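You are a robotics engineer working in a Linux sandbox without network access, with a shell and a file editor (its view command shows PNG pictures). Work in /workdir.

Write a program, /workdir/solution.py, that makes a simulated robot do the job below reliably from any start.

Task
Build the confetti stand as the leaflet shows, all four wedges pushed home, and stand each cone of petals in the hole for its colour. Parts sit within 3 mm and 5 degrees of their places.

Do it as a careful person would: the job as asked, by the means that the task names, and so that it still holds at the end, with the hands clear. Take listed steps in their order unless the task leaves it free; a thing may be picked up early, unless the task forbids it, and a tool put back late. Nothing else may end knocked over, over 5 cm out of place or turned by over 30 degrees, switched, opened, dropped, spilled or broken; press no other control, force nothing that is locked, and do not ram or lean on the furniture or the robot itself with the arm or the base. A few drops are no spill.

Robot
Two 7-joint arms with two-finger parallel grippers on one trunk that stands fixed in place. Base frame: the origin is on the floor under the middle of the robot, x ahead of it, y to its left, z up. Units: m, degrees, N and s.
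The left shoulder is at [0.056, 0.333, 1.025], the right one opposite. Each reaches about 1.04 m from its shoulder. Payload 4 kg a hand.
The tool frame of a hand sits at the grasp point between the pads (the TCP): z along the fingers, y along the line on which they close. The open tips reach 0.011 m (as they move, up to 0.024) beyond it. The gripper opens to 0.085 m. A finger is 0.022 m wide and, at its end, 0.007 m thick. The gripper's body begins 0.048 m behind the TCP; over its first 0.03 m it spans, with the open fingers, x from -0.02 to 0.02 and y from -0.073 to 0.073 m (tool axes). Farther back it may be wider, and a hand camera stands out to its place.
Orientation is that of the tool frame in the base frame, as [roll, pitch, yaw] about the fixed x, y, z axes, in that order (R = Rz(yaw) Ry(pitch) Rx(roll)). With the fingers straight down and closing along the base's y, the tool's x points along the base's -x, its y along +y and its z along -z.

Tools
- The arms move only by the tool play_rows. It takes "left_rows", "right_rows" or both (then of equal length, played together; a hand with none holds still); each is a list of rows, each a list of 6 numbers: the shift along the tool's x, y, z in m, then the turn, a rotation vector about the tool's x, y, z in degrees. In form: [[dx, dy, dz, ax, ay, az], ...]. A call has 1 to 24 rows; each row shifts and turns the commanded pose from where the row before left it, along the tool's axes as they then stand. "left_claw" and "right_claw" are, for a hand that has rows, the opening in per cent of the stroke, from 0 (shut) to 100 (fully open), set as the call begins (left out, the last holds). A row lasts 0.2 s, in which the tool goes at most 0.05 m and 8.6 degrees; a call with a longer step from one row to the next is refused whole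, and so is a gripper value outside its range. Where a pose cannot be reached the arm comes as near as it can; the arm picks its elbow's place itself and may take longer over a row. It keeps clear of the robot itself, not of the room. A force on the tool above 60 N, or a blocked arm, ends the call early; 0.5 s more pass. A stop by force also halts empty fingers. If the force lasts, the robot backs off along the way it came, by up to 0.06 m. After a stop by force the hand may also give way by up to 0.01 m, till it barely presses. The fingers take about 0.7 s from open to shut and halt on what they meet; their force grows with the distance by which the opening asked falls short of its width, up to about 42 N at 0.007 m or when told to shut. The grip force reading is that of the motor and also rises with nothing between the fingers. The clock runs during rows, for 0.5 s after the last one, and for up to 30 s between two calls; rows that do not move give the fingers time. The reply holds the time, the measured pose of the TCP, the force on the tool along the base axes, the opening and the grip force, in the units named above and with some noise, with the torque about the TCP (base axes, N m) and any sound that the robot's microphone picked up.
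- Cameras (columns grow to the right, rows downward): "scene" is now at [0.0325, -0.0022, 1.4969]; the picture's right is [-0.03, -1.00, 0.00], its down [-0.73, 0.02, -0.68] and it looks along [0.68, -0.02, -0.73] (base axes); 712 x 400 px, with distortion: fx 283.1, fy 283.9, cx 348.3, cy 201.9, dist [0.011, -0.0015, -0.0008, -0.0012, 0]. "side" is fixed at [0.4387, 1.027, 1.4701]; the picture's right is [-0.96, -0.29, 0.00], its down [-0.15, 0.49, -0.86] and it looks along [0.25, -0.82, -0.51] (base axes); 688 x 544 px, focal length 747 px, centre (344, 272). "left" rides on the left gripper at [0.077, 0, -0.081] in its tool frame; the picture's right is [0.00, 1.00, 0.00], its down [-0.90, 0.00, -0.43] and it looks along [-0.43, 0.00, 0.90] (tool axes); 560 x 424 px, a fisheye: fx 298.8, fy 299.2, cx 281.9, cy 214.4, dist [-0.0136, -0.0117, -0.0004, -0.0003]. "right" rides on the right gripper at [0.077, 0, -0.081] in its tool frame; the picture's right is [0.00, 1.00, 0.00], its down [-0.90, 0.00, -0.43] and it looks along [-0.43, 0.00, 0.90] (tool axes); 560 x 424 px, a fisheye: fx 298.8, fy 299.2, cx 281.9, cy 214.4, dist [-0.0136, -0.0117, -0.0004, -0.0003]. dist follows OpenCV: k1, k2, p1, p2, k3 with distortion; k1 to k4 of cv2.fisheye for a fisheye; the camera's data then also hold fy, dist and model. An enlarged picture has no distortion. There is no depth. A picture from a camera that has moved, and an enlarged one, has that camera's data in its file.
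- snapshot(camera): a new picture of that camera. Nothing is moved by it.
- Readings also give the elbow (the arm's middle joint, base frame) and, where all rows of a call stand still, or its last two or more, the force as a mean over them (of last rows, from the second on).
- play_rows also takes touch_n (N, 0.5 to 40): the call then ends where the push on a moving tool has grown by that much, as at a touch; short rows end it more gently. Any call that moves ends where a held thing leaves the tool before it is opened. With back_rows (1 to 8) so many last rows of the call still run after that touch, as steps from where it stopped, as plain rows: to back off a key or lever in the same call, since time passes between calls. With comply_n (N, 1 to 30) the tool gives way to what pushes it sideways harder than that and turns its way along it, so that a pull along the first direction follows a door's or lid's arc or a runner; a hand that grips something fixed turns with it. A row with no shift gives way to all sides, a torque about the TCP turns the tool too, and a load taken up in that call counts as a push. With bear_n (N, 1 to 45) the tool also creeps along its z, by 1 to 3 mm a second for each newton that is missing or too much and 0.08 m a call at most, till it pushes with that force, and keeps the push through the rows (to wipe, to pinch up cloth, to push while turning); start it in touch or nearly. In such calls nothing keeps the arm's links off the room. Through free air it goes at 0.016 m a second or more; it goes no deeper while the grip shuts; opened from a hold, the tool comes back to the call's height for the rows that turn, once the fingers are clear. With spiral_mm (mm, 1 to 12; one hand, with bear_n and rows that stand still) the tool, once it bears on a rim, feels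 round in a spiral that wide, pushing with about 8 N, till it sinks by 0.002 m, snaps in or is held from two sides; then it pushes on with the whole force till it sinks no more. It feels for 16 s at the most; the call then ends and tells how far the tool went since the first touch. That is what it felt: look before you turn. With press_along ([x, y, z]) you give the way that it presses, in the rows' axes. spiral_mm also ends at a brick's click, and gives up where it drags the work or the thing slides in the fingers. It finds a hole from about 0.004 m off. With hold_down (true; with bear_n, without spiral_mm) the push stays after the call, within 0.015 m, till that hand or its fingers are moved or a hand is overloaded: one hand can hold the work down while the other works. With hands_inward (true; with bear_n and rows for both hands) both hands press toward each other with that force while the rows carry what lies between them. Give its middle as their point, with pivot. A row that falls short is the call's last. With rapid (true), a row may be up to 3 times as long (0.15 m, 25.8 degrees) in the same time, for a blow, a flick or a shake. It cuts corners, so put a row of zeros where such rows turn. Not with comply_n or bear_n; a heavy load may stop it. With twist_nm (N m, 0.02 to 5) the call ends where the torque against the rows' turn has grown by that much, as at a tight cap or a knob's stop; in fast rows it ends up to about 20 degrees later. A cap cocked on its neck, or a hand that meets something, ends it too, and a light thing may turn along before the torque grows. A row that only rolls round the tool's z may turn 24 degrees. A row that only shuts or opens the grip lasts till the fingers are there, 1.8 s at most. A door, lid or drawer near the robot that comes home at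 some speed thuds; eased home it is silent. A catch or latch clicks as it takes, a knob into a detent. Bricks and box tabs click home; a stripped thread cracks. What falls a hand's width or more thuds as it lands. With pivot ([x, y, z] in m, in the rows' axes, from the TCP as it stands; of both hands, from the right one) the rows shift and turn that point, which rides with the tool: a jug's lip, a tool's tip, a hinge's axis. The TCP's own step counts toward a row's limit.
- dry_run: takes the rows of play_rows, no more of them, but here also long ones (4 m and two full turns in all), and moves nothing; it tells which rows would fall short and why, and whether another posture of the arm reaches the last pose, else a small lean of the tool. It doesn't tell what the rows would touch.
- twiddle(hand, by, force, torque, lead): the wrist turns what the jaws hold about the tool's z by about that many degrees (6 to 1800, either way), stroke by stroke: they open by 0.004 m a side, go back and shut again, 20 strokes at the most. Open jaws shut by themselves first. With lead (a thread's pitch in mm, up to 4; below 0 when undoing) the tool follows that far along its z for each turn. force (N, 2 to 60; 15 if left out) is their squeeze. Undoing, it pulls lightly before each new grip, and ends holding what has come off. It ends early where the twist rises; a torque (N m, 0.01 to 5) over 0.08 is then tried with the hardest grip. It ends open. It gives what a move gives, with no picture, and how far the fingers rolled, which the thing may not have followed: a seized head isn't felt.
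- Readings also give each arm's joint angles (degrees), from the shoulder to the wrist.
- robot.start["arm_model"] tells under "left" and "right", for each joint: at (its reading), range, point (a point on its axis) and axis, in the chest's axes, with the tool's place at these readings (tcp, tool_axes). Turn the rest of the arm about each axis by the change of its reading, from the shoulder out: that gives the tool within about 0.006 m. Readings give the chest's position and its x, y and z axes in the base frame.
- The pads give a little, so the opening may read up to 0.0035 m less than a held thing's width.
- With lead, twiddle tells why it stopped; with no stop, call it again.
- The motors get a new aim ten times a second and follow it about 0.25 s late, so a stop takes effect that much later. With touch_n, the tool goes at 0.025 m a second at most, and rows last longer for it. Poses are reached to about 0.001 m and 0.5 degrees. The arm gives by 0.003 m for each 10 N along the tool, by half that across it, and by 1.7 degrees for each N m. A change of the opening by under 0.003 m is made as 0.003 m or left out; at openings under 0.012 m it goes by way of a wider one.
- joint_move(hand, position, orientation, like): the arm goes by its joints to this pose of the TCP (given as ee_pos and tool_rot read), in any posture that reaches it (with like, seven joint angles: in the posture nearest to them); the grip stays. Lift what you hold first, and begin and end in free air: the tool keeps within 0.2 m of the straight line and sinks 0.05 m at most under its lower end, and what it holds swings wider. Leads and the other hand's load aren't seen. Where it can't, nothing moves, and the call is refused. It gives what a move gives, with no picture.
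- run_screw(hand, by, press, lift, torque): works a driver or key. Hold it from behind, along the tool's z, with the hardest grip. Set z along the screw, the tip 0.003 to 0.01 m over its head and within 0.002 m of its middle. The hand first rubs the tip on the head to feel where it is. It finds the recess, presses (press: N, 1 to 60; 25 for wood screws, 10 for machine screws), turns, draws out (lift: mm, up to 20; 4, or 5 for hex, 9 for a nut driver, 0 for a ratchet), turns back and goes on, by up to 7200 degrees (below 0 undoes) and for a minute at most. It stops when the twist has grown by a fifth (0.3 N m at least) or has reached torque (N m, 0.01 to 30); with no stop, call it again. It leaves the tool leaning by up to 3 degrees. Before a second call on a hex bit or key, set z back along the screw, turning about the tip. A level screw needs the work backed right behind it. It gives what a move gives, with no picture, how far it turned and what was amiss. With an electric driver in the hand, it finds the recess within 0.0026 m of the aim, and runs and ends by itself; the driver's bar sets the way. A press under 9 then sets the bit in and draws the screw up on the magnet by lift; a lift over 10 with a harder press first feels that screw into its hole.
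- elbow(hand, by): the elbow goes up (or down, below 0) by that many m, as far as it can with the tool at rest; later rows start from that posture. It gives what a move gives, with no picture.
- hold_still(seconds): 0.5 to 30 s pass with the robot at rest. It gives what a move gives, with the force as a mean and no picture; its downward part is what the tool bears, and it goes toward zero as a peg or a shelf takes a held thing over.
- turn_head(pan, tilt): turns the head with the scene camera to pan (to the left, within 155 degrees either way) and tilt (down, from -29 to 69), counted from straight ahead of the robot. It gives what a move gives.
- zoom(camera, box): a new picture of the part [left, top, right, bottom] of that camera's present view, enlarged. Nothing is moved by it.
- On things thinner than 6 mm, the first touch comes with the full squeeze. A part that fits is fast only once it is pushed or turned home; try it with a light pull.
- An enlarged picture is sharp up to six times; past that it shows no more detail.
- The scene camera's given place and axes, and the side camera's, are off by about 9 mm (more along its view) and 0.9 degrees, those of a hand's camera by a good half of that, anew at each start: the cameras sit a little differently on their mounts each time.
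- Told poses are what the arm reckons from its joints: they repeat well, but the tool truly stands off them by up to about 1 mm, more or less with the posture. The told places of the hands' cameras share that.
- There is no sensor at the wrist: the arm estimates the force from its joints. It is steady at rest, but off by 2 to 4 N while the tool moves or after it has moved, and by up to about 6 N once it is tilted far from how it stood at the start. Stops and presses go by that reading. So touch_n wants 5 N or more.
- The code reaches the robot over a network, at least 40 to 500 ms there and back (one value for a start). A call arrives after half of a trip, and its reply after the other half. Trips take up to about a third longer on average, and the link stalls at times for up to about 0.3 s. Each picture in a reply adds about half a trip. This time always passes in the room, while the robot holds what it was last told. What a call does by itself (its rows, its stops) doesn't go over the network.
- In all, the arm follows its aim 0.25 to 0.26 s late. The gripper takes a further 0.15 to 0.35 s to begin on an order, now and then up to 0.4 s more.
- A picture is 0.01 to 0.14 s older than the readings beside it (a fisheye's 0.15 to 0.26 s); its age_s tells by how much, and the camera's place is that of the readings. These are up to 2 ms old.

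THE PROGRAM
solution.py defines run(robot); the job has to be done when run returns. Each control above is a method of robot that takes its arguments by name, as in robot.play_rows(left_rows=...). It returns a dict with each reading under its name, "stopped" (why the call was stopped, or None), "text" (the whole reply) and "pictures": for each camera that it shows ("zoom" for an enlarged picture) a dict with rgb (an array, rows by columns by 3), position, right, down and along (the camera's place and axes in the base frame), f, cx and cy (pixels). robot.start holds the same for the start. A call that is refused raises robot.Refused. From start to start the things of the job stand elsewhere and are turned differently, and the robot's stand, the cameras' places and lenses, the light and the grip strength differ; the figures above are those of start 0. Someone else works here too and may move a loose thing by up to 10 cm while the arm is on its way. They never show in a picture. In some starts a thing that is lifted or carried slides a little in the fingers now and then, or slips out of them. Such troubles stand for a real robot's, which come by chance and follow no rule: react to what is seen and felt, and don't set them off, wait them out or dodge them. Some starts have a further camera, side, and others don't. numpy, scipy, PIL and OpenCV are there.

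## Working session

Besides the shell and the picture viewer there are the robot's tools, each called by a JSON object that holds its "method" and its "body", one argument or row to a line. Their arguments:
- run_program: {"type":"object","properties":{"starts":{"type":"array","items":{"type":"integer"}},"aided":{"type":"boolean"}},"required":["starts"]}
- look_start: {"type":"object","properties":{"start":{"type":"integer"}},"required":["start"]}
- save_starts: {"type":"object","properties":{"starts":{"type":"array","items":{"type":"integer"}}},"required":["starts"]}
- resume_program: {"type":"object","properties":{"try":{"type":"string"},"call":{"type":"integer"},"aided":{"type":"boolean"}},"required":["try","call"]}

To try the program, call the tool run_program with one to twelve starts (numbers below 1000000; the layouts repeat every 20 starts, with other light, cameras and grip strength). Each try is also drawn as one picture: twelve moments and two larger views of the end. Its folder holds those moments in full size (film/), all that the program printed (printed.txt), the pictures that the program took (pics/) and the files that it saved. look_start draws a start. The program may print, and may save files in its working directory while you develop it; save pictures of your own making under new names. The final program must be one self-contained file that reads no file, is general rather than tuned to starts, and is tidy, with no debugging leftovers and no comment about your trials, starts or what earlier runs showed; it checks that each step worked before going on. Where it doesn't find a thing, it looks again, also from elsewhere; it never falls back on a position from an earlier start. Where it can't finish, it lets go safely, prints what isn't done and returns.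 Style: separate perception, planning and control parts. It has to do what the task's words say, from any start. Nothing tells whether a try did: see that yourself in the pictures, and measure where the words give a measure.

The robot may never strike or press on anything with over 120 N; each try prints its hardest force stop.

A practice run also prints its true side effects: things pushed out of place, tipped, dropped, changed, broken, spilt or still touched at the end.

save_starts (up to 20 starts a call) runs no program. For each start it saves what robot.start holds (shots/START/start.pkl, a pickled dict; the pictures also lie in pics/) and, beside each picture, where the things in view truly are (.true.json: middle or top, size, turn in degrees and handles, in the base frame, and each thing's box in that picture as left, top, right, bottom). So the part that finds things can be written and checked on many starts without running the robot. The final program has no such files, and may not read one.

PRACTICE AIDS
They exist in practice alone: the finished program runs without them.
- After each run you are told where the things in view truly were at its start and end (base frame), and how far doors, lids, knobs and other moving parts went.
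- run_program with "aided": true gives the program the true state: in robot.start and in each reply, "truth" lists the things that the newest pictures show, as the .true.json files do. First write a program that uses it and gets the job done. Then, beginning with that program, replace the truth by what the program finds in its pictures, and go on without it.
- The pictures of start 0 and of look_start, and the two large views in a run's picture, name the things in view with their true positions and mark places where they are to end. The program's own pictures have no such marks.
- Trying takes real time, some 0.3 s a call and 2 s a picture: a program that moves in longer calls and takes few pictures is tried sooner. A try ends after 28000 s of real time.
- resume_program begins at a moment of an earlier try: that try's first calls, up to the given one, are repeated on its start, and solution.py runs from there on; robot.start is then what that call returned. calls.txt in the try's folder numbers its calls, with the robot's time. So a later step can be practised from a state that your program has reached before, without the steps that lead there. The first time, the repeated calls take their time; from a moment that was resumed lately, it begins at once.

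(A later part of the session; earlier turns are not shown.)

```bash
cd /workdir/dev; cat p0_head.py p1_solids.py
```

```text
"""Builds the confetti stand from its leaflet and fills it with the cones of petals.

The file has five parts: geometry, models of the things, perception, planning and control,
followed by the steps of the job. Lengths are in metres unless a name or a comment says mm.
"""
import itertools

import cv2
import numpy as np
from scipy.spatial import ConvexHull
from scipy.spatial.distance import cdist
from scipy.spatial.transform import Rotation

MM = 0.001


# ======================================================================================
# Geometry
# ======================================================================================

def pose(rotation=None, position=(0, 0, 0)):
    T = np.eye(4)
    if rotation is not None:
        T[:3, :3] = rotation
    T[:3, 3] = position
    return T


def shift(x=0.0, y=0.0, z=0.0):
    return pose(None, (x, y, z))


def rot(vector):
    return cv2.Rodrigues(np.asarray(vector, float))[0]


def rotvec(rotation):
    return Rotation.from_matrix(rotation).as_rotvec()


def rot_x(degrees):
    return rot([np.radians(degrees), 0, 0])


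def rot_y(degrees):
    return rot([0, np.radians(degrees), 0])


def rot_z(degrees):
    return rot([0, 0, np.radians(degrees)])


def inverse(T):
    return np.linalg.inv(T)


def apply(T, points):
    return np.asarray(points, float) @ T[:3, :3].T + T[:3, 3]


def nudge(six):
    """The pose made of a shift and a rotation vector."""
    return pose(rot(six[3:]), six[:3])


def flat(x, y, z, yaw):
    return pose(rot_z(yaw), (x, y, z))


def yaw_of(T):
    return np.degrees(np.arctan2(T[1, 0], T[0, 0]))


def wrap(degrees):
    return (degrees + 180) % 360 - 180


def unit(v):
    return v / np.maximum(np.linalg.norm(v, axis=-1, keepdims=True), 1e-12)


def apart(A, B):
    """Distance and angle (degrees) between two poses."""
    return np.linalg.norm(A[:3, 3] - B[:3, 3]), np.degrees(np.linalg.norm(rotvec(A[:3, :3].T @ B[:3, :3])))


def blend(A, B, share):
    turn = rotvec(A[:3, :3].T @ B[:3, :3])
    return pose(A[:3, :3] @ rot(turn * share), A[:3, 3] + (B[:3, 3] - A[:3, 3]) * share)


def tipping(up):
    """The least turn that brings that axis of a body upright."""
    axis = np.cross(up, (0, 0, 1))
    return rot(unit(axis if np.linalg.norm(axis) > 1e-6 else np.array([0, 1.0, 0])) * np.arccos(np.clip(up[2], -1, 1)))


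def pointing(yaw, lean, roll=0.0):
    """Tool orientation: fingers down, leaning toward the heading yaw, camera on the upper side."""
    return rot_z(yaw) @ rot_y(-lean) @ np.diag([1.0, -1.0, -1.0]) @ rot_z(roll)



# ======================================================================================
# Models of the things
# ======================================================================================

class Plate:
    """A flat outline with holes (mm), drawn out between two levels along the third axis (by names, or as rows)."""

    def __init__(self, outline, levels, axes="xyz", holes=()):
        self.loops = [self._wound(outline, 1)] + [self._wound(hole, -1) for hole in holes]
        self.levels = np.array(levels) * MM
        self.frame = np.eye(3)[["xyz".index(axis) for axis in axes]] if isinstance(axes, str) else axes
        self.starts = np.vstack(self.loops)
        self.runs = np.vstack([np.roll(loop, -1, 0) - loop for loop in self.loops])
        self.corners = np.vstack([np.c_[self.loops[0], np.full(len(self.loops[0]), level)]
                                  for level in self.levels]) @ self.frame

    @staticmethod
    def _wound(points, sense):
        loop = np.array(points, float) * MM
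        area = np.sum(loop[:, 0] * np.roll(loop[:, 1], -1) - loop[:, 1] * np.roll(loop[:, 0], -1))
        return loop if area * sense > 0 else loop[::-1]

    def edges(self):
        """Yields each edge as its two ends and the normals of its two faces."""
        for loop in self.loops:
            ahead = np.roll(loop, -1, 0)
            runs = unit(ahead - loop)
            walls = np.c_[runs[:, 1], -runs[:, 0], np.zeros(len(loop))]
            for i in range(len(loop)):
                for level, cap in zip(self.levels, (-1.0, 1.0)):
                    yield np.array([[*loop[i], level], [*ahead[i], level], walls[i], [0, 0, cap]]) @ self.frame
                if walls[i] @ walls[i - 1] < 0.9:
                    yield np.array([[*loop[i], self.levels[0]], [*loop[i], self.levels[1]],
                                    walls[i], walls[i - 1]]) @ self.frame

    def hides(self, points, eye):
        """Whether the plate lies between each point and the eye."""
        points, eye = points @ self.frame.T, self.frame @ eye
        rays = eye - points
        depth = np.where(np.abs(rays[:, 2:]) < 1e-9, 1e-9, rays[:, 2:])
        cuts = np.clip(np.sort((self.levels - points[:, 2:]) / depth, axis=1), 0, 1)
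        near = points[:, :2] + cuts[:, :1] * rays[:, :2]
        far = points[:, :2] + cuts[:, 1:] * rays[:, :2]
        close = (cuts[:, 1] > cuts[:, 0]) & np.all(np.maximum(near, far) >= self.starts.min(0), 1) \
            & np.all(np.minimum(near, far) <= self.starts.max(0), 1)
        offset = self.starts - near[close, None]
        run = (far - near)[close, None] + 1e-9
        det = run[..., 0] * self.runs[:, 1] - run[..., 1] * self.runs[:, 0] + 1e-30
        on_ray = (offset[..., 0] * self.runs[:, 1] - offset[..., 1] * self.runs[:, 0]) / det
        on_edge = (offset[..., 0] * run[..., 1] - offset[..., 1] * run[..., 0]) / det
        crossed = (on_edge >= 0) & (on_edge < 1) & (on_ray > 0)
        hidden = np.zeros(len(points), bool)
        hidden[close] = (crossed & (on_ray < 1)).any(1) | (crossed.sum(1) % 2 == 1)
        return hidden


class Hull:
    """The convex body around some points (mm)."""

    def __init__(self, points):
        self.corners = np.array(points, float) * MM
        self.hull = ConvexHull(self.corners)
        self.planes = np.unique(self.hull.equations.round(9), axis=0)

    def edges(self):
        normals = self.hull.equations[:, :3]
        for i, neighbours in enumerate(self.hull.neighbors):
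            for k, j in enumerate(neighbours):
                if j > i and normals[i] @ normals[j] < 0.999:
                    yield np.vstack([self.corners[np.delete(self.hull.simplices[i], k)], normals[i], normals[j]])

    def hides(self, points, eye):
        outside = points @ self.planes[:, :3].T + self.planes[:, 3]
        rate = (eye - points) @ self.planes[:, :3].T + 1e-15
        cut = -outside / rate
        enters = np.where(rate < 0, cut, 0).max(1)
        leaves = np.where(rate > 0, cut, 1).min(1)
        return np.maximum(enters, 0) < np.minimum(leaves, 1)


class Shape:
    """A rigid body: solids with points along their edges to see it by, and blocks to keep clear of.

    A block is (x range, y range, z range, radius of its upright edges) in mm; left out, each solid gives one.
    """

    def __init__(self, solids, blocks=None, spacing=1.5, keep=None):
        self.solids = solids
        every = np.vstack([solid.corners for solid in solids])
        self.corners = np.array(list(itertools.product(*zip(every.min(0), every.max(0)))))
        self.middle = self.corners.mean(0)
        self.radius = np.linalg.norm(self.corners[0] - self.middle)
        samples = []
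        for start, end, face_a, face_b in itertools.chain(*(solid.edges() for solid in solids)):
            count = max(1, round(np.linalg.norm(end - start) / (spacing * MM)))
            samples += [[start + (end - start) * (i + 0.5) / count, unit(end - start), face_a, face_b]
                        for i in range(count)]
        samples = np.array(samples)
        if keep is not None:
            samples = samples[keep(*samples[:, 0].T / MM)]
        # Any leading share of the points is spread over the whole body, with more weight on the rarer directions.
        ways = np.argmax(np.abs(samples[:, 1]), 1)
        samples = samples[np.argsort(np.arange(len(samples)) * 0.618034 % 1 * np.sqrt(np.bincount(ways)[ways]))]
        self.points, self.tangents, self.face_a, self.face_b = samples.transpose(1, 0, 2)
        self.spacing = spacing * MM
        blocks = blocks or [(*zip(solid.corners.min(0) / MM, solid.corners.max(0) / MM), 0) for solid in solids]
        spans = np.array([block[:3] for block in blocks], float) * MM
        self.block_middles, self.block_halves = spans.mean(2), (spans[..., 1] - spans[..., 0]) / 2
        self.block_rounding = np.array([block[3] for block in blocks]) * MM

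    def hides(self, T, points, eye):
        """Whether the body, standing at T, lies between each point and the eye."""
        local = inverse(T)
        points, eye = apply(local, points), apply(local, eye)
        rays = unit(points - eye)
        near = np.linalg.norm(np.cross(rays, self.middle - eye), axis=1) < self.radius
        hidden = np.zeros(len(points), bool)
        if near.any():
            hidden[near] = np.any([solid.hides(points[near], eye) for solid in self.solids], axis=0)
        return hidden

    def resting(self, up):
        """The body's pose when it lies with that axis up, on the plane z = 0 and with its middle over the origin."""
        turn = tipping(unit(np.array(up, float)))
        lowest = min((solid.corners @ turn[2]).min() for solid in self.solids)
        return pose(turn, (*-(turn @ self.middle)[:2], -lowest))

    def skin(self):
        """Points spread over the body, for keeping it clear of others while it is carried."""
        return self.points[:max(40, int(len(self.points) * self.spacing / 0.012))]


class Thing:
    """A body somewhere in the room."""

    def __init__(self, name, shape, T):
        self.name, self.shape, self.T = name, shape, T
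        self.paint = PAINT_OF.get(name)
        self.origin = None                           # where a hand last took it from
        self.lost_at = None                          # while it is lost: the spot to look around

    @property
    def middle(self):
        return apply(self.T, self.shape.middle)

    @property
    def corners(self):
        return apply(self.T, self.shape.corners)

    @property
    def up(self):
        """Which of its own axes points up."""
        k = np.argmax(np.abs(self.T[2, :3]))
        return tuple(int(np.sign(self.T[2, k]) * (i == k)) for i in range(3))

    @property
    def laid(self):
        """Its pose if it sank level onto the table."""
        turn = tipping(self.T[:3, :3] @ self.up) @ self.T[:3, :3]
        lowest = (self.shape.corners @ turn[2]).min()
        return pose(turn, (*(self.middle - turn @ self.shape.middle)[:2], TABLE - lowest))

    @property
    def lost(self):
        return self.lost_at is not None


def misplacement(thing, seat):
    """How far the thing's furthest corner is from where it would be at that pose, along each axis of the pose."""
    return np.abs(apply(inverse(seat) @ thing.T, thing.shape.corners) - thing.shape.corners).max(0)


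def distances(points, thing):
    """How far each point is from the blocks of a thing (below 0 inside); for far points, a bound from below."""
    shape = thing.shape
    local = apply(inverse(thing.T), points)
    found = np.linalg.norm(local - shape.middle, axis=1) - shape.radius
    near = found < 0.11
    beyond = np.abs(local[near, None] - shape.block_middles) - shape.block_halves
    sideways = beyond[..., :2] + shape.block_rounding[:, None]
    sideways = np.linalg.norm(np.maximum(sideways, 0), axis=2) + np.minimum(sideways.max(2), 0) - shape.block_rounding
    both = np.stack([sideways, beyond[..., 2]], 2)
    found[near] = (np.linalg.norm(np.maximum(both, 0), axis=2) + np.minimum(both.max(2), 0)).min(1)
    return found


def box(x, y, z):
    return Hull(list(itertools.product(x, y, z)))


def rectangle(u, v, half_u, half_v):
    return [(u - half_u, v - half_v), (u + half_u, v - half_v), (u + half_u, v + half_v), (u - half_u, v + half_v)]


def circle(u, v, radius, count=32):
    angles = np.arange(count) * 2 * np.pi / count
    return list(zip(u + radius * np.cos(angles), v + radius * np.sin(angles)))


def bevelled(u, half, start, end, bevel, at_start):
    """A notch (bevelled where it starts) or a tab (bevelled where it ends) on an edge that runs along u."""
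    way = np.sign(end - start)
    if at_start:
        flank = [(half + bevel[0], start), (half, start + way * bevel[1]), (half, end)]
    else:
        flank = [(half, start), (half, end - way * bevel[1]), (half - bevel[0], end)]
    return [(u - du, v) for du, v in flank] + [(u + du, v) for du, v in flank[::-1]]


# The kit, in mm. The stand's frame sits on top of the base: x to the back, y along the shelves.
TABLE = 0.74
SPAN = 135                                           # from the middle to each side
TIERS = {"lower": (-34, 86), "upper": (31, 126)}     # a tab's x and the shoulder under it
SHELF_THICKNESS, TAB_HEIGHT, TENON_DEPTH = 9, 29, 14
RAIL_NOTCH, SIGN_NOTCH = (-78, 20), (78, 169.4)      # x and floor of the notches in a side
NOTCH_DEPTH, BOARD_NOTCH_DEPTH = 16, 10
HOLES = [96, 48, 0, -48, -96]                        # along a shelf, from left to right as the robot sees it
CONE_PROUD = {"tray": 24.5, "shelf": 23}             # a cone's rim over the board that holds it
TRAY_SPOTS = [(72 * i - 108, 72 * j) for i in range(3) for j in (1, 0, -1)] + [(108, 0)]


def make_side():
    (low_x, low_z), (up_x, up_z) = TIERS["lower"], TIERS["upper"]
    outline = [(-90, 0), (-90, 36), *bevelled(RAIL_NOTCH[0], 3, 36, RAIL_NOTCH[1], (2, 3), True), (-66, 36),
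               (-66, low_z), *bevelled(low_x, 12, low_z, low_z + TAB_HEIGHT, (3, 3), False), (-0.8, low_z),
               (-0.8, up_z), *bevelled(up_x, 12, up_z, up_z + TAB_HEIGHT, (3, 3), False), (66.2, up_z),
               (66.2, 185), *bevelled(SIGN_NOTCH[0], 3, 185, SIGN_NOTCH[1], (2, 3), True), (90, 185),
               (90, 0), *bevelled(0, 40, 0, -TENON_DEPTH, (2, 2), False)[::-1]]
    holes = [rectangle(x, z + 13.7, 4.5, 5) for x, z in TIERS.values()]
    steps = [((-90, 90), 36), ((-66, 90), low_z), ((-1, 90), up_z), ((66, 90), 185),
             *(((x - 12, x + 12), z + TAB_HEIGHT) for x, z in TIERS.values())]
    return Shape([Plate(outline, (-4.5, 4.5), "xzy", holes)], [(x, (-4.5, 4.5), (0, top), 0) for x, top in steps])


def make_board(height):
    notches = [point for y in (-SPAN, SPAN) for point in bevelled(y, 5, 0, BOARD_NOTCH_DEPTH, (2, 3), True)]
    return Shape([Plate([(-155, 0), *notches, (155, 0), (155, height), (-155, height)], (-2.5, 2.5), "yzx")])


BASE = Shape([Plate(rectangle(0, 0, 95, 170), (-22, 0), holes=[rectangle(0, y, 41, 5.4) for y in (-SPAN, SPAN)])])
SIDE = make_side()
RAIL, SIGN = make_board(30), make_board(52)
SHELF = Shape([Plate(rectangle(0, 0, 28, 170), (-SHELF_THICKNESS, 0),
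                     holes=[circle(0, y, 16.5) for y in HOLES] + [rectangle(0, y, 12.7, 5.2) for y in (-SPAN, SPAN)])])
WEDGE = Shape([box((-7.7, 7.7), (-11.8, 0), (0, 14.6)),
               Hull([(x * sign, y, z) for x, y, *levels in ((4, 0, 0, 8.4), (4, 14, 0, 8), (2.6, 18.1, 1.2, 6.4))
                     for sign in (-1, 1) for z in levels])], spacing=0.5)
CONE = Shape([Hull([(*point, 0) for point in circle(0, 0, 20.8)] + [(*point, -110) for point in circle(0, 0, 1.5)])],
             [((-r, r), (-r, r), z, r) for r, z in ((21, (-12, 0)), (19, (-40, -12)), (14, (-110, -40)))],
             spacing=1.4, keep=lambda x, y, z: z > -105)
RACK = Shape([box((-95, 95), (-50, 50), (0, 20))])
HOLDER = Shape([box((-40, 40), (-165, 165), (0, 14))])
CARRIER = Shape([box((-65, 65), (-150, 150), (0, 6)), *(box((-65, 65), (y - 6, y + 6), (6, 14)) for y in (-120, 120))])
TRAY = Shape([Plate(rectangle(0, 0, 138, 100.5), (86, 92)), box((-138, -132), (-100.5, 100.5), (0, 86)),
              box((132, 138), (-100.5, 100.5), (0, 86)), box((-138, 138), (-100.5, 100.5), (0, 5))],
             [((-138, 138), (-100.5, 100.5), (0, 92), 0)])

# The leaflet leans back on its foot. Its last panel shows the stand from above, here with the panel's middle and scale.
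SHEET_AXES = np.array([[0, -1, 0], [0, 0, 1], [-1, 0, 0]]) @ rot_y(30).T
PLAN_MIDDLE, PLAN_SCALE = np.array([100.6, 45.2]), 0.361
LEAFLET = Shape([Plate(rectangle(0, 150, 210, 150), (-0.2, 0), SHEET_AXES,
                       [rectangle(*PLAN_MIDDLE, 170 * PLAN_SCALE, 95 * PLAN_SCALE),
                        *(rectangle(u, v, 49.8, 43) for u in (-151, -50.3, 50.3, 151) for v in (138.5, 226))])],
                [((25 * k, 165), (-210, 210), (-7, 44 * (k + 1)), 0) for k in range(6)], spacing=4)

# How the kit is laid out: each carrier, its height over the table, its usual heading, and the parts on it.
KIT = {
    "carrier": (CARRIER, 0, 0, [("shelf", SHELF, shift(x * MM, 0, 0.023)) for x in (-43, 43)]),
    "base": (BASE, 0.022, 0, []),
    "rack": (RACK, 0, 0, [("side", SIDE, shift(0, y * MM, 0.020)) for y in (30, -30)]),
    "holder": (HOLDER, 0, -90, [("rail", RAIL, shift(-0.025, 0, 0.006)), ("sign", SIGN, shift(0.025, 0, 0.006))]),
    "tray": (TRAY, 0, 0, [("cone", CONE, shift(x * MM, y * MM, (92 + CONE_PROUD["tray"]) * MM))
                          for x, y in TRAY_SPOTS]),
    "leaflet": (LEAFLET, 0.007, 0, []),
}

# Each paint's hue (the logarithms of red and of blue over green), and how far from it a picture may be.
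HUES = {"white": ((0.06, -0.1), 0.17), "wood": ((0.2, -0.39), 0.22), "green": ((-0.32, -0.32), 0.27),
        "brown": ((0.36, -0.3), 0.27), "pink": ((0.48, 0.05), 0.27), "red": ((1.1, 0.15), 0.5)}
PAINT_OF = {"side": "wood", "rail": "white", "shelf": "white", "sign": "green", "wedge": "brown"}

# The axes that may point up when a part has fallen: it lies, or leans on something.
UPRIGHT = (0, 0, 1)
RESTS = {
    "side": [(0, sign * across, up) for across, up in ((1, 0), (1, 0.3), (1, 0.8), (0.4, 1)) for sign in (1, -1)],
    "rail": [(1, 0, 0), (1, 0, 0.5), (1, 0, -0.5), (0.6, 0, 1)],
    "sign": [(1, 0, 0), (1, 0, 0.5), (1, 0, -0.5), (0.6, 0, 1)],
    "shelf": [UPRIGHT, (0.4, 0, 1)],
    "wedge": [UPRIGHT, (1, 0, 0), (-1, 0, 0), (0, 1, 0), (0, 0, -1)],
    "cone": [(1, 0, 0.175)],
}

# The turns in its own frame that leave a part as it is.
HALF_TURN = pose(rot_z(180))
SHELF_FLIP = pose(rot_y(180), (0, 0, -SHELF_THICKNESS * MM))
SYMMETRIES = {
    "side": [np.eye(4)],
    "rail": [np.eye(4), HALF_TURN],
    "sign": [np.eye(4)],
    "shelf": [np.eye(4), HALF_TURN, SHELF_FLIP, SHELF_FLIP @ HALF_TURN],
    "cone": [pose(rot_z(angle)) for angle in range(0, 360, 15)],
}


def fingertip(gap):
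    """How far the fingers reach beyond the TCP at that opening."""
    return np.sqrt(0.0575 ** 2 - (gap / 2 - 0.0057) ** 2) - 0.0335


def hand_spheres(gap):
    """The gripper at that opening as spheres (x, y, z, radius) in the tool frame."""
    half, tip = gap / MM / 2, fingertip(gap) / MM
    knuckle = np.array([half + 7.5, tip - 44])
    swing = np.arctan2(knuckle[1] + 77.5, knuckle[0] - 13.2) - np.arctan2(44, 37) - 0.12
    crank = np.array([30.6 + 31.7 * np.cos(swing), -83.5 + 31.7 * np.sin(swing)])
    heel = knuckle + (18, -6.5)
    links = [((half + 3.5, tip - 3.5), (half + 3.5, tip - 34), 3.5, (-7.5, 0, 7.5)),
             ((half + 8, tip - 13), (half + 8, tip - 36), 4, (-5, 5)),
             ((half + 10, tip - 40), heel, 7, (-7, 7)),
             (knuckle, (13.2, -77.5), 6.5, (-13, 0, 13)),
             (heel, crank, 7, (-7, 7)),
             (crank, (30.6, -83.5), 8, (-7, 7))]
    spheres = [(x, side * y, z, radius) for start, end, radius, across in links for x in across for side in (-1, 1)
               for y, z in np.linspace(start, end, 1 + round(np.hypot(*np.subtract(end, start)) / (1.3 * radius)))]
    spheres += [(0, y, -68, 20) for y in (-20, 0, 20)] + [(0, 0, z, 44) for z in range(-108, -310, -25)]
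    spheres += [(-44, y, z, 18) for y in (-6, 6) for z in (-90, -106)] + [(52, 0, -105, 12)]
    spheres += [(82, y, -97, 22) for y in (-8, 8)] + [(55, y, -149, 25) for y in (-25, 0, 25)]
    return np.array(spheres) * MM
```

```bash
cd /workdir/dev; cat p3_planning.py
```

```text
# ======================================================================================
# Planning
# ======================================================================================

POSTURES = np.radians([[0, 40, 0, 70, 0, bend, 0] for bend in (40, -40)])    # postures that all others keep close to
EASY = np.radians([100, 130, 80, 150, 110, 115, 125])   # past these angles the arm starts to swing its elbow
HOME = {name: pose(pointing(0, 15), (0.54, y, 1.07)) for name, y in (("left", 0.46), ("right", -0.46))}
HAND_CAMERA = pose(np.array([[0, 1, 0], [-0.9027, 0, -0.4303], [-0.4303, 0, 0.9027]]).T, (0.0767, 0, -0.0812))
TABLE_TOP = Thing("table", Shape([box((-400, 400), (-700, 700), (-40, 0))], spacing=500), shift(0.87, 0, TABLE))


class Chain:
    """The joints of one arm."""

    def __init__(self, start, name):
        model = start["arm_model"][name]
        chest = pose(np.array(start["chest axes"]).T, start["chest position"])
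        self.zero, self.limits = np.radians(model["at"]), np.radians(model["range"])
        self.points, self.axes = apply(chest, model["point"]), unit(np.array(model["axis"]) @ chest[:3, :3].T)
        self.tool = chest @ pose(Rotation.from_matrix(np.array(model["tool_axes"]).T).as_matrix(), model["tcp"])

    def forward(self, q):
        """The tool's pose, and a point on each joint's axis with that axis."""
        T, points, axes = np.eye(4), [], []
        for point, axis, angle in zip(self.points, self.axes, q - self.zero):
            points.append(apply(T, point))
            axes.append(T[:3, :3] @ axis)
            turn = rot(axis * angle)
            T = T @ pose(turn, point - turn @ point)
        return T @ self.tool, np.array(points), np.array(axes)

    def solve(self, goal, q, rounds=6, relaxing=0):
        """The joint angles for a pose, by least motion from q and drawn back to it at first; None if out of reach."""
        rest = q
        for i in range(rounds):
            T, points, axes = self.forward(q)
            miss = np.r_[goal[:3, 3] - T[:3, 3], 0.3 * rotvec(goal[:3, :3] @ T[:3, :3].T)]
            if i >= relaxing and np.linalg.norm(miss) < 0.5 * MM:
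                inside = np.all(q > self.limits[:, 0] + 0.05) and np.all(q < self.limits[:, 1] - 0.05)
                return q if inside and q[3] > np.radians(14) else None
            slopes = np.vstack([np.cross(axes, T[:3, 3] - points).T, 0.3 * axes.T])
            solver = slopes.T @ np.linalg.inv(slopes @ slopes.T + 1e-4 * np.eye(6))
            step = solver @ miss + (i < relaxing) * (np.eye(7) - solver @ slopes) @ (rest - q) * 0.3
            q = np.clip(q + step * min(1, 0.4 / np.abs(step).max()), *self.limits.T)
        return None

    def posture(self, goal):
        """The easiest posture for a pose; None if there is none."""
        found = []
        for rest in POSTURES:
            q = self.solve(goal, rest, 26, 12)
            if q is not None and strain([q]) < -0.3:
                return q
            found += [] if q is None else [q]
        return min(found, key=lambda q: strain([q]), default=None)

    def swing(self, start, q, goal, end, step):
        """The rows of a move from start to goal in which all joints turn evenly from the posture q to the posture end."""
        shares = np.linspace(0, 1, 25)
        poses = [self.forward(q + (end - q) * share)[0] for share in shares]
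        first, last = start @ inverse(poses[0]), goal @ inverse(poses[-1])
        gone = np.cumsum([0] + [max(np.divide(apart(a, b), (step, 7.5))) for a, b in zip(poses, poses[1:])])
        return [blend(first, last, share) @ self.forward(q + (end - q) * share)[0]
                for share in np.interp(easing(gone[-1]) * gone[-1], gone, shares)]

    def paths(self, knots, q, step):
        """Yields the rows and postures of ways through the knots: on straight lines, then with even turns of the joints."""
        legs = list(zip(knots, knots[1:]))
        for straight in (True, False)[:1 + any(apart(a, b)[1] > 20 for a, b in legs)]:
            poses, postures = [], [q]
            for a, b in legs:
                end = None if straight or apart(a, b)[1] <= 20 else self.posture(b)
                rows = stride(a, b, step) if end is None else self.swing(a, postures[-1], b, end, step)
                followed = self.follow(postures[-1], rows)
                if followed is None:
                    break
                poses, postures = poses + rows, postures + followed
            else:
                yield poses, postures[1:]

    def follow(self, q, poses):
        """The postures along a path that starts from q; None if the arm can't follow it."""
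        postures = []
        for T in poses:
            last, q = q, self.solve(T, q)
            if q is None or np.abs(q - last).max() > 0.6:
                return None
            postures.append(q)
        return postures

    def spheres(self, q):
        """The arm from the shoulder to the gripper's body as spheres."""
        T, points, _ = self.forward(q)
        knots = [points[1], points[3], points[5], apply(T, (0, 0, -0.11))]
        middles = np.vstack([np.linspace(a, b, n) for a, b, n in zip(knots, knots[1:], (11, 9, 6))])
        return np.c_[middles, np.repeat([0.056, 0.05, 0.046], (11, 9, 6))]


def strain(postures):
    """How far the postures go past the easy angles. A nearly straight wrist must not be rolled far either."""
    sizes = np.abs(postures)
    return max((sizes - EASY).max(), (sizes[:, 4] - 2 * sizes[:, 5] - np.radians(45)).max())


def placed(T, spheres):
    return np.c_[apply(T, spheres[:, :3]), spheres[:, 3]]


def gap_between(spheres, others):
    return (cdist(spheres[:, :3], others[:, :3]) - others[:, 3] - spheres[:, 3:]).min()


def easing(length):
    """The share that is done after each row of a move that starts and ends gently; at full speed it takes length rows."""
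    for count in itertools.count(1):
        speeds = np.minimum(1, np.minimum(np.arange(1, count + 1), np.arange(count, 0, -1)) * 0.4)
        if speeds.sum() >= length:
            return np.cumsum(speeds) / speeds.sum()


def stride(start, end, step=0.045, turn=8.0):
    """The rows of a straight move."""
    return [blend(start, end, share) for share in easing(max(np.divide(apart(start, end), (step, turn))))]


def looking(target, heading, down, distance, roll=0.0):
    """The tool pose from which its camera sees the target just over the fingers."""
    sight = rot_x(12) @ (0, 0, 1)
    tool = pose(pointing(heading, 90 - down + 25.5 - 12))
    ray = (tool @ HAND_CAMERA)[:3, :3] @ sight
    tool[:3, :3] = rot(ray * np.radians(roll)) @ tool[:3, :3]
    tool[:3, 3] = np.asarray(target) - distance * ray - tool[:3, :3] @ HAND_CAMERA[:3, 3]
    return tool


class Grip:
    """A way to hold a part: the tool's pose and the way out from it in the part's frame, and the openings (mm)."""

    def __init__(self, T, way_out, width, opening, squeeze=0):
        self.T, self.way_out = T, np.array(way_out) * MM
        self.width, self.opening, self.squeeze = width * MM, opening * MM, squeeze * MM

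    def _like(self, T, way_out):
        return Grip(T, way_out / MM, self.width / MM, self.opening / MM, self.squeeze / MM)

    def leaving(self, way_out):
        return self._like(self.T, np.array(way_out) * MM)

    def turned(self, turn):
        return self._like(turn @ self.T, turn[:3, :3] @ self.way_out)

    def mirrored(self):
        """The grip as the other hand would take it."""
        mirror = np.diag([1.0, -1.0, 1.0, 1.0])
        return self._like(mirror @ self.T @ mirror, self.way_out * (1, -1, 1))

    def at(self, part_pose, out=0.0):
        return part_pose @ shift(*self.way_out * out) @ self.T

    def approach(self, part_pose):
        return [self.at(part_pose, out) for out in (1, 0.7, 0.4, 0.2, 0)]


def tool_at(position, heading, lean, roll=0.0):
    return pose(pointing(heading, lean, roll), np.array(position) * MM)


def tip_grip(tip, width, opening, way_out=(0, 0, 35)):
    """The grip with the middle between the fingers' ends at that pose."""
    return Grip(tip @ shift(z=-fingertip(width * MM)), way_out, width, opening)


def edge_grips(spots, width, across, normal, thickness, leans=(0,)):
    """Grips for a plate that lies flat: by two opposite edges, from either face, the tips just short of the other."""
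    grips = []
    for lean, spot, face, roll in itertools.product(leans, spots, (1, -1), (1, -1)):
        y, z = roll * np.array(across), face * np.array(normal)
        depth = thickness / 2 - 1 - 11 * np.sin(np.radians(abs(lean)))
        tip = pose(np.c_[np.cross(y, z), y, z] @ rot_y(lean), (spot + z * depth) * MM)
        grips.append(tip_grip(tip, width, width + 10, -45 * z))
    return grips


def side_grip(lean):
    return Grip(tool_at((5, 0, 113), 0, lean), (-35, 0, 45), 9, 32)


def board_grip(y, z, heading=90):
    """By the faces of the rail or the sign, from above."""
    return Grip(tool_at((0, y, z), heading, 25), (0, 0, 55), 5, 24)


def shelf_grip(y, heading=90):
    """By the long edges, from above."""
    return Grip(tool_at((0, y, 7), heading, 10), (0, 0, 50), 56, 69)


def wedge_grip(heading, lean, y=-5.9, width=12, opening=23):
    """By the head's back and front, with one fingertip just over the shank."""
    return tip_grip(tool_at((0, y, 8.7 + 4 * np.tan(np.radians(lean))), heading, lean), width, opening)


def wedge_grips_from_above(up):
    """By two free faces of the head, for a wedge that lies with that axis up."""
    level = WEDGE.resting(up)
    head = apply(level, np.array([0, -5.9, 7.3]) * MM) / MM
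    for heading, lean in itertools.product((0, 90, 180, 270), (0, 15)):
        tip = inverse(level) @ tool_at((*head[:2], 3 + 11 * np.sin(np.radians(lean))), heading, lean)
        if abs(tip[1, 1]) < 0.5:
            yield tip_grip(tip, np.abs(tip[:3, 1]) @ (15.4, 0, 14.6), 26, 35 * np.array(up))


def wedge_grips_to_tip(up):
    """The axis that is up once a wedge has been tipped from that one toward upright, and grips that can do it."""
    if up[0]:
        after, tip, width = UPRIGHT, tool_at((2.3 * up[0], -5.9, 10.4), 90 + 90 * up[0], 45), 12
    elif up[1]:
        after, tip, width = UPRIGHT, tool_at((0, -2.5, 7), -90, 45), 15.4
    else:
        after, tip, width = (0, 1, 0), tool_at((0, -4.8, 5.3), -90, 135), 15.4
    return after, [tip_grip(tip @ pose(rot_z(roll)), width, width + 9, 35 * np.array(up)) for roll in (0, 180)]


def cone_grip(heading, lean):
    """By the rim, closing only as far as the paper bears."""
    return Grip(tool_at((0, 0, 0), heading, lean) @ shift(z=-0.008), (0, 0, 50), 41.5, 53, 40.1)


class Handling:
    """How a kind of plate is fitted.

    It goes in with the given hand and grip, or their mirror image; the spare grips only pick it up to hand it over.
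    Its seat takes it for the depth at the joints. It is lined up to the tolerance, and the hand stops short of the
    seat by so much (all mm, in its frame).
    """

    def __init__(self, hand, grip, spares, depth, joints, tolerance, short=-1):
        self.uses = [(hand, grip), ("left" if hand == "right" else "right", grip.mirrored())]
        self.spares, self.depth, self.joints, self.tolerance = spares, depth * MM, np.array(joints) * MM, tolerance
        self.short = short * MM


def board_spares(height):
    return [board_grip(y, z, heading) for y, z, heading in itertools.product((-85, 85), [height], (90, -90))] \
        + edge_grips([(0, end * y, height / 2) for y in (85, 45, 112, 138) for end in (-1, 1)],
                     height, (0, 0, 1), (1, 0, 0), 5)


HANDLING = {
    "side": Handling("right", side_grip(50),
                     edge_grips([(78.1, 0, 152), (31, 0, 141), (-34, 0, 101)], 24, (1, 0, 0), (0, 1, 0), 9, (0, -15, 15))
                     + [Grip(tool_at((78, 0, 175), heading, lean), (0, 0, 50), 9, 28)
                        for lean in (0, 30) for heading in (0, 180)],
                     TENON_DEPTH, [(0, 0, -5)], (1.5, 1.5, 2.5)),
    "rail": Handling("right", board_grip(-10, 40), board_spares(30), 26, [(0, -SPAN, 0), (0, SPAN, 0)], (1.3, 1.2, 2.5)),
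    "shelf": Handling("left", Grip(tool_at((-21, 24, -4.5), 0, 90, -90), (-50, 0, 0), 9, 22),
                      [shelf_grip(y, heading) for y in (-80, 80) for heading in (90, -90)]
                      + edge_grips([(0, y, -4.5) for y in (-72, 72)], 56, (1, 0, 0), (0, 0, 1), 9),
                      TAB_HEIGHT, [(0, -SPAN, -9), (0, SPAN, -9)], (1.5, 0.5, 2)),
    "sign": Handling("left", Grip(tool_at((0, 10, 26), 0, 82, -90) @ shift(z=-0.010), (-50, 0, 0), 52, 63),
                     board_spares(52), 25.6, [(0, -SPAN, 0), (0, SPAN, 0)], (1.3, 1.2, 2.5), short=3),
}

PULLING_GAP = 0.02

# Where the middle of a part may be when it changes hands, and how it may be turned there, the least turned first.
MEETING_SPOTS = [(0.67, 0, 0.967), (0.58, 0, 1.0)]
MEETING_TURNS = sorted((rot_z(yaw) @ rot_y(pitch) @ rot_x(roll) for yaw in range(-135, 181, 45)
                        for pitch in (0, -45, 45) for roll in (0, -45, 45, -90, 90)), key=lambda turn: -np.trace(turn))


class Planner:
    """Finds poses and routes that keep an arm and its load clear of the things and of the other arm."""
    MARGIN, ARMS_APART = 0.02, 0.015

    def __init__(self, arms, things):
        self.arms, self.things = arms, things
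        self.random = np.random.default_rng(0)

    def other(self, arm):
        return next(other for other in self.arms if other is not arm)

    def room(self, arm, poses, postures, gap, load=None, ignore=(), alone=False):
        """The clearance at each pose. The load is a shape with its pose in the tool frame."""
        hand = hand_spheres(gap)
        if load is not None:
            skin = apply(load[1], load[0].skin())
            hand = np.vstack([hand, np.c_[skin, np.zeros(len(skin))]])
        spheres = np.vstack([np.vstack([placed(T, hand), arm.chain.spheres(q)]) for T, q in zip(poses, postures)])
        obstacles = [thing for thing in [TABLE_TOP, *self.things] if thing is not arm.held and thing not in ignore]
        room = np.min([distances(spheres[:, :3], thing) for thing in obstacles], 0) - spheres[:, 3]
        if not alone:
            body = self.other(arm).spheres()
            near = np.flatnonzero(np.all((spheres[:, :3] > body[:, :3].min(0) - 0.16)
                                         & (spheres[:, :3] < body[:, :3].max(0) + 0.16), 1))
            between = (cdist(spheres[near, :3], body[:, :3]) - body[:, 3]).min(1) - spheres[near, 3]
            room[near] = np.minimum(room[near], between - self.ARMS_APART)
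        return room.reshape(len(poses), -1).min(1)

    def ease(self, arm, poses, gap, ignore=()):
        """How well the arm gets through some poses that follow each other closely, the other arm left aside:
        the least clearance, up to 4 mm, less something for a strained posture. Over 0 will do."""
        first = arm.chain.posture(poses[0])
        postures = None if first is None else arm.chain.follow(first, poses)
        if postures is None:
            return -1.0
        room = self.room(arm, poses, postures, gap, None, ignore, alone=True).min()
        return min(room, 4 * MM) - 5 * MM * max(0, strain(postures) + 0.3)

    def fit(self, arm, grip, part, part_pose, opening=None):
        """The ease with which the arm gets at the part, were it at that pose."""
        if grip.at(part_pose)[2, 2] > 0.35:
            return -1.0
        return self.ease(arm, grip.approach(part_pose), opening or grip.opening, ignore=[part])

    def pick(self, parts, uses, seat):
        """The first of the uses (arm, grip) that can take one of the parts as it is, with that part and its pose.

        Earlier parts are preferred, and poses that have to turn less on the way to the seat.
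        """
        for arm, grip in uses:
            options = [(min(ease, 3 * MM) - 0.3 * MM * k - 5e-6 * apart(part.T @ turn, seat)[1], part, part.T @ turn)
                       for k, part in enumerate(parts) for turn in SYMMETRIES[part.name]
                       if (ease := self.fit(arm, grip, part, part.T @ turn)) > 0]
            if options:
                return arm, grip, *max(options, key=lambda option: option[0])[1:]
        return None

    def pick_to_pass(self, parts, uses, spares):
        """Like pick, for a grip from which the part can be handed over to one of the uses."""
        for least in (1.5 * MM, 0):
            for (taker, _), part in itertools.product(uses, parts):
                arm = self.other(taker)
                for grip in spares:
                    if self.fit(arm, grip, part, part.T) > least and any(self.meetings(arm, grip, part, uses)):
                        return arm, grip, part, part.T
        return None

    def clearing(self, part, spares):
        """A way to pull a plate that lies hemmed in to where a hand can grip it, with two fingertips on its face.

        Returns the arm and the tool's poses at the start and at the end of the pull, or None.
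        """
        others = [thing for thing in self.things if thing is not part and not thing.lost]
        normal = part.T[:3, :3] @ part.up

        def room(T):
            return min(distances(apply(T, part.shape.skin()), thing).min() for thing in others)

        lengthwise = part.T[:3, np.argmax(np.ptp(part.shape.corners, axis=0))]
        heading = np.degrees(np.arctan2(lengthwise[1], lengthwise[0]))
        face = part.middle + normal * np.ptp(part.shape.corners @ part.up) / 2
        presses = [pose(pointing(heading + turn, 0), face + aside * lengthwise) @ pose(rot_y(lean))
                   @ shift(z=-fingertip(PULLING_GAP) - 0.011 * np.sin(np.radians(abs(lean))))
                   for aside in (0, -0.05, 0.05) for lean in (0, -20, 20) for turn in (90, -90, 0, 180)]
        tightest = min(room(part.T), 0) - MM
        for length, turn in itertools.product((0.025, 0.05, 0.075, 0.1, 0.13), range(0, 360, 6)):
            move = length * rot_z(heading + turn)[:, 0]
            end = shift(*move) @ part.laid
            if (turn % 30 and 12 < turn % 180 < 168) or np.any(np.abs(part.middle + move - (0.76, 0, 0))[:2] > (0.2, 0.52)) \
                    or any(room(T) < tightest for T in [end, *(shift(*move * k / 4) @ part.T for k in (1, 2, 3))]):
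                continue
            if any(self.fit(arm, grip, part, end) > 2.5 * MM for arm in self.arms[::-1] for grip in spares):
                sunk = move + (end - part.T)[2] @ (*part.shape.middle, 1) * np.array([0, 0, 1])
                for arm, start in itertools.product(self.arms[::-1], presses):
                    way = [shift(z=0.04) @ start, *(shift(*sunk * share) @ start for share in (0, 0.3, 0.6, 1))]
                    if self.ease(arm, [shift(z=0.002) @ T for T in way], PULLING_GAP, [part]) > MM:
                        return arm, start, shift(*move) @ start
        return None

    def meetings(self, giver, giving, part, uses):
        """Yields ways to pass a part to the other hand: its grip, the turn of the part's frame, and that frame's pose."""
        taker = self.other(giver)

        def body(arm, grip, T):
            tool = grip.at(T)
            if tool[0, 2] < -0.35 or tool[1, 2] * np.sign(HOME[arm.name][1, 3]) > 0.5 or self.fit(arm, grip, part, T) <= 0:
                return None
            return np.vstack([placed(tool, hand_spheres(grip.opening)), arm.chain.spheres(arm.chain.posture(tool)),
                              placed(grip.at(T, 1), hand_spheres(grip.opening))])

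        for rotation, spot in itertools.product(MEETING_TURNS, MEETING_SPOTS):
            T = pose(rotation, spot - rotation @ part.shape.middle)
            for taking in (grip for arm, grip in uses if arm is taker):
                receiving = body(taker, taking, T)
                for turn in SYMMETRIES[part.name] if receiving is not None else ():
                    passing = body(giver, giving.turned(inverse(turn)), T)
                    if passing is not None and gap_between(passing, receiving) > self.ARMS_APART + 2 * MM:
                        yield taking, turn, T

    def route(self, arm, goal, step, gap):
        """The rows of a clear way from where the arm is to the goal; None if there is none."""
        load = None if arm.held is None else (arm.held.shape, arm.grip)
        end = arm.chain.posture(goal)
        if end is None or self.room(arm, [goal], [end], gap, load)[0] < 0:
            return None
        unavoidable, found = max(strain([arm.q, end]), -0.4), []
        for vias in self._detours(arm, goal):
            for poses, postures in arm.chain.paths([arm.T, *vias, goal], arm.q, step):
                if self._spills(arm, poses):
                    continue
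                room = self.room(arm, [arm.T, *poses], [arm.q, *postures], gap, load)
                gone = np.cumsum([apart(a, b)[0] for a, b in zip([arm.T, *poses], poses)])
                wanted = np.minimum(room[0] + 0.1 * gone, max(room[-1], 2 * MM) + 0.1 * (gone[-1] - gone)) - 2 * MM
                if np.all(room[1:] >= np.minimum(wanted, self.MARGIN)):
                    excess = max(0, strain(postures) - unavoidable) \
                        + max(0, strain(postures[-1:]) - max(strain([end]), -0.4))
                    found.append((excess + 0.01 * len(poses), poses))
                    if excess < 0.2:
                        return poses
            if len(found) > 5:
                break
        return min(found, key=lambda entry: entry[0])[1] if found else None

    @staticmethod
    def _spills(arm, poses):
        """Whether a cone would lean further on the way than at its ends."""
        if arm.held is None or arm.held.name != "cone":
            return False
        upright = [(T @ arm.grip)[2, 2] for T in [arm.T, *poses]]
        return min(upright) < min(upright[0], upright[-1]) - 0.03

    def _detours(self, arm, goal):
        start = arm.T
        yield []
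        for height in max(start[2, 3], goal[2, 3]) + np.array([0.0, 0.04, 0.09, 0.15]):
            for back, nearer in ((0, 0), (0.06, 0), (0, 0.09)):
                ends = [T @ shift(z=-back) for T in (start, goal)]
                over = [shift(-nearer * (T[0, 3] > 0.7), 0, max(0, height - T[2, 3])) @ T for T in ends]
                knots = [start, ends[0], *over, ends[1], goal]
                yield [b for a, b in zip(knots, knots[1:-1]) if apart(a, b)[0] > 2 * MM and apart(b, goal)[0] > 2 * MM]
        for attempt in range(80):
            ends = [pose(None, self.random.uniform((-0.1, -0.04, 0), (0, 0.04, 0.15))) @ T for T in (start, goal)]
            middle = blend(blend(start, goal, self.random.uniform(0.3, 0.7)), HOME[arm.name], self.random.uniform())
            yield [ends[0], middle, ends[1]] if attempt % 2 else ends

    def viewpoint(self, arm, target, choices, eyes=()):
        """The first of the choices (heading, angle down, distance) from which the arm has a free sight of the target
        and leaves that of the other eyes free."""
        for choice in choices:
            T = looking(target, *choice)
            postures = arm.chain.follow(arm.q, stride(arm.T, T, 0.06, 10))
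            if postures is None or strain(postures) > 0 or self.room(arm, [T], postures[-1:], arm.gap)[0] < self.MARGIN:
                continue
            q = postures[-1]
            body = np.vstack([placed(T, hand_spheres(arm.gap)), arm.chain.spheres(q)])
            worker = self.other(arm)
            if gap_between(body, worker.spheres()) < 0.06 \
                    or (worker.held and (distances(body[:, :3], worker.held) - body[:, 3]).min() < 0.05):
                continue
            sights = [((T @ HAND_CAMERA)[:3, 3], worker.spheres()), *((eye, body) for eye in eyes)]
            if all(sight_lengths(eye, unit(target - eye)[None], spheres + (0, 0, 0, 0.008))[0]
                   > np.linalg.norm(target - eye) for eye, spheres in sights):
                return T
        return None
```

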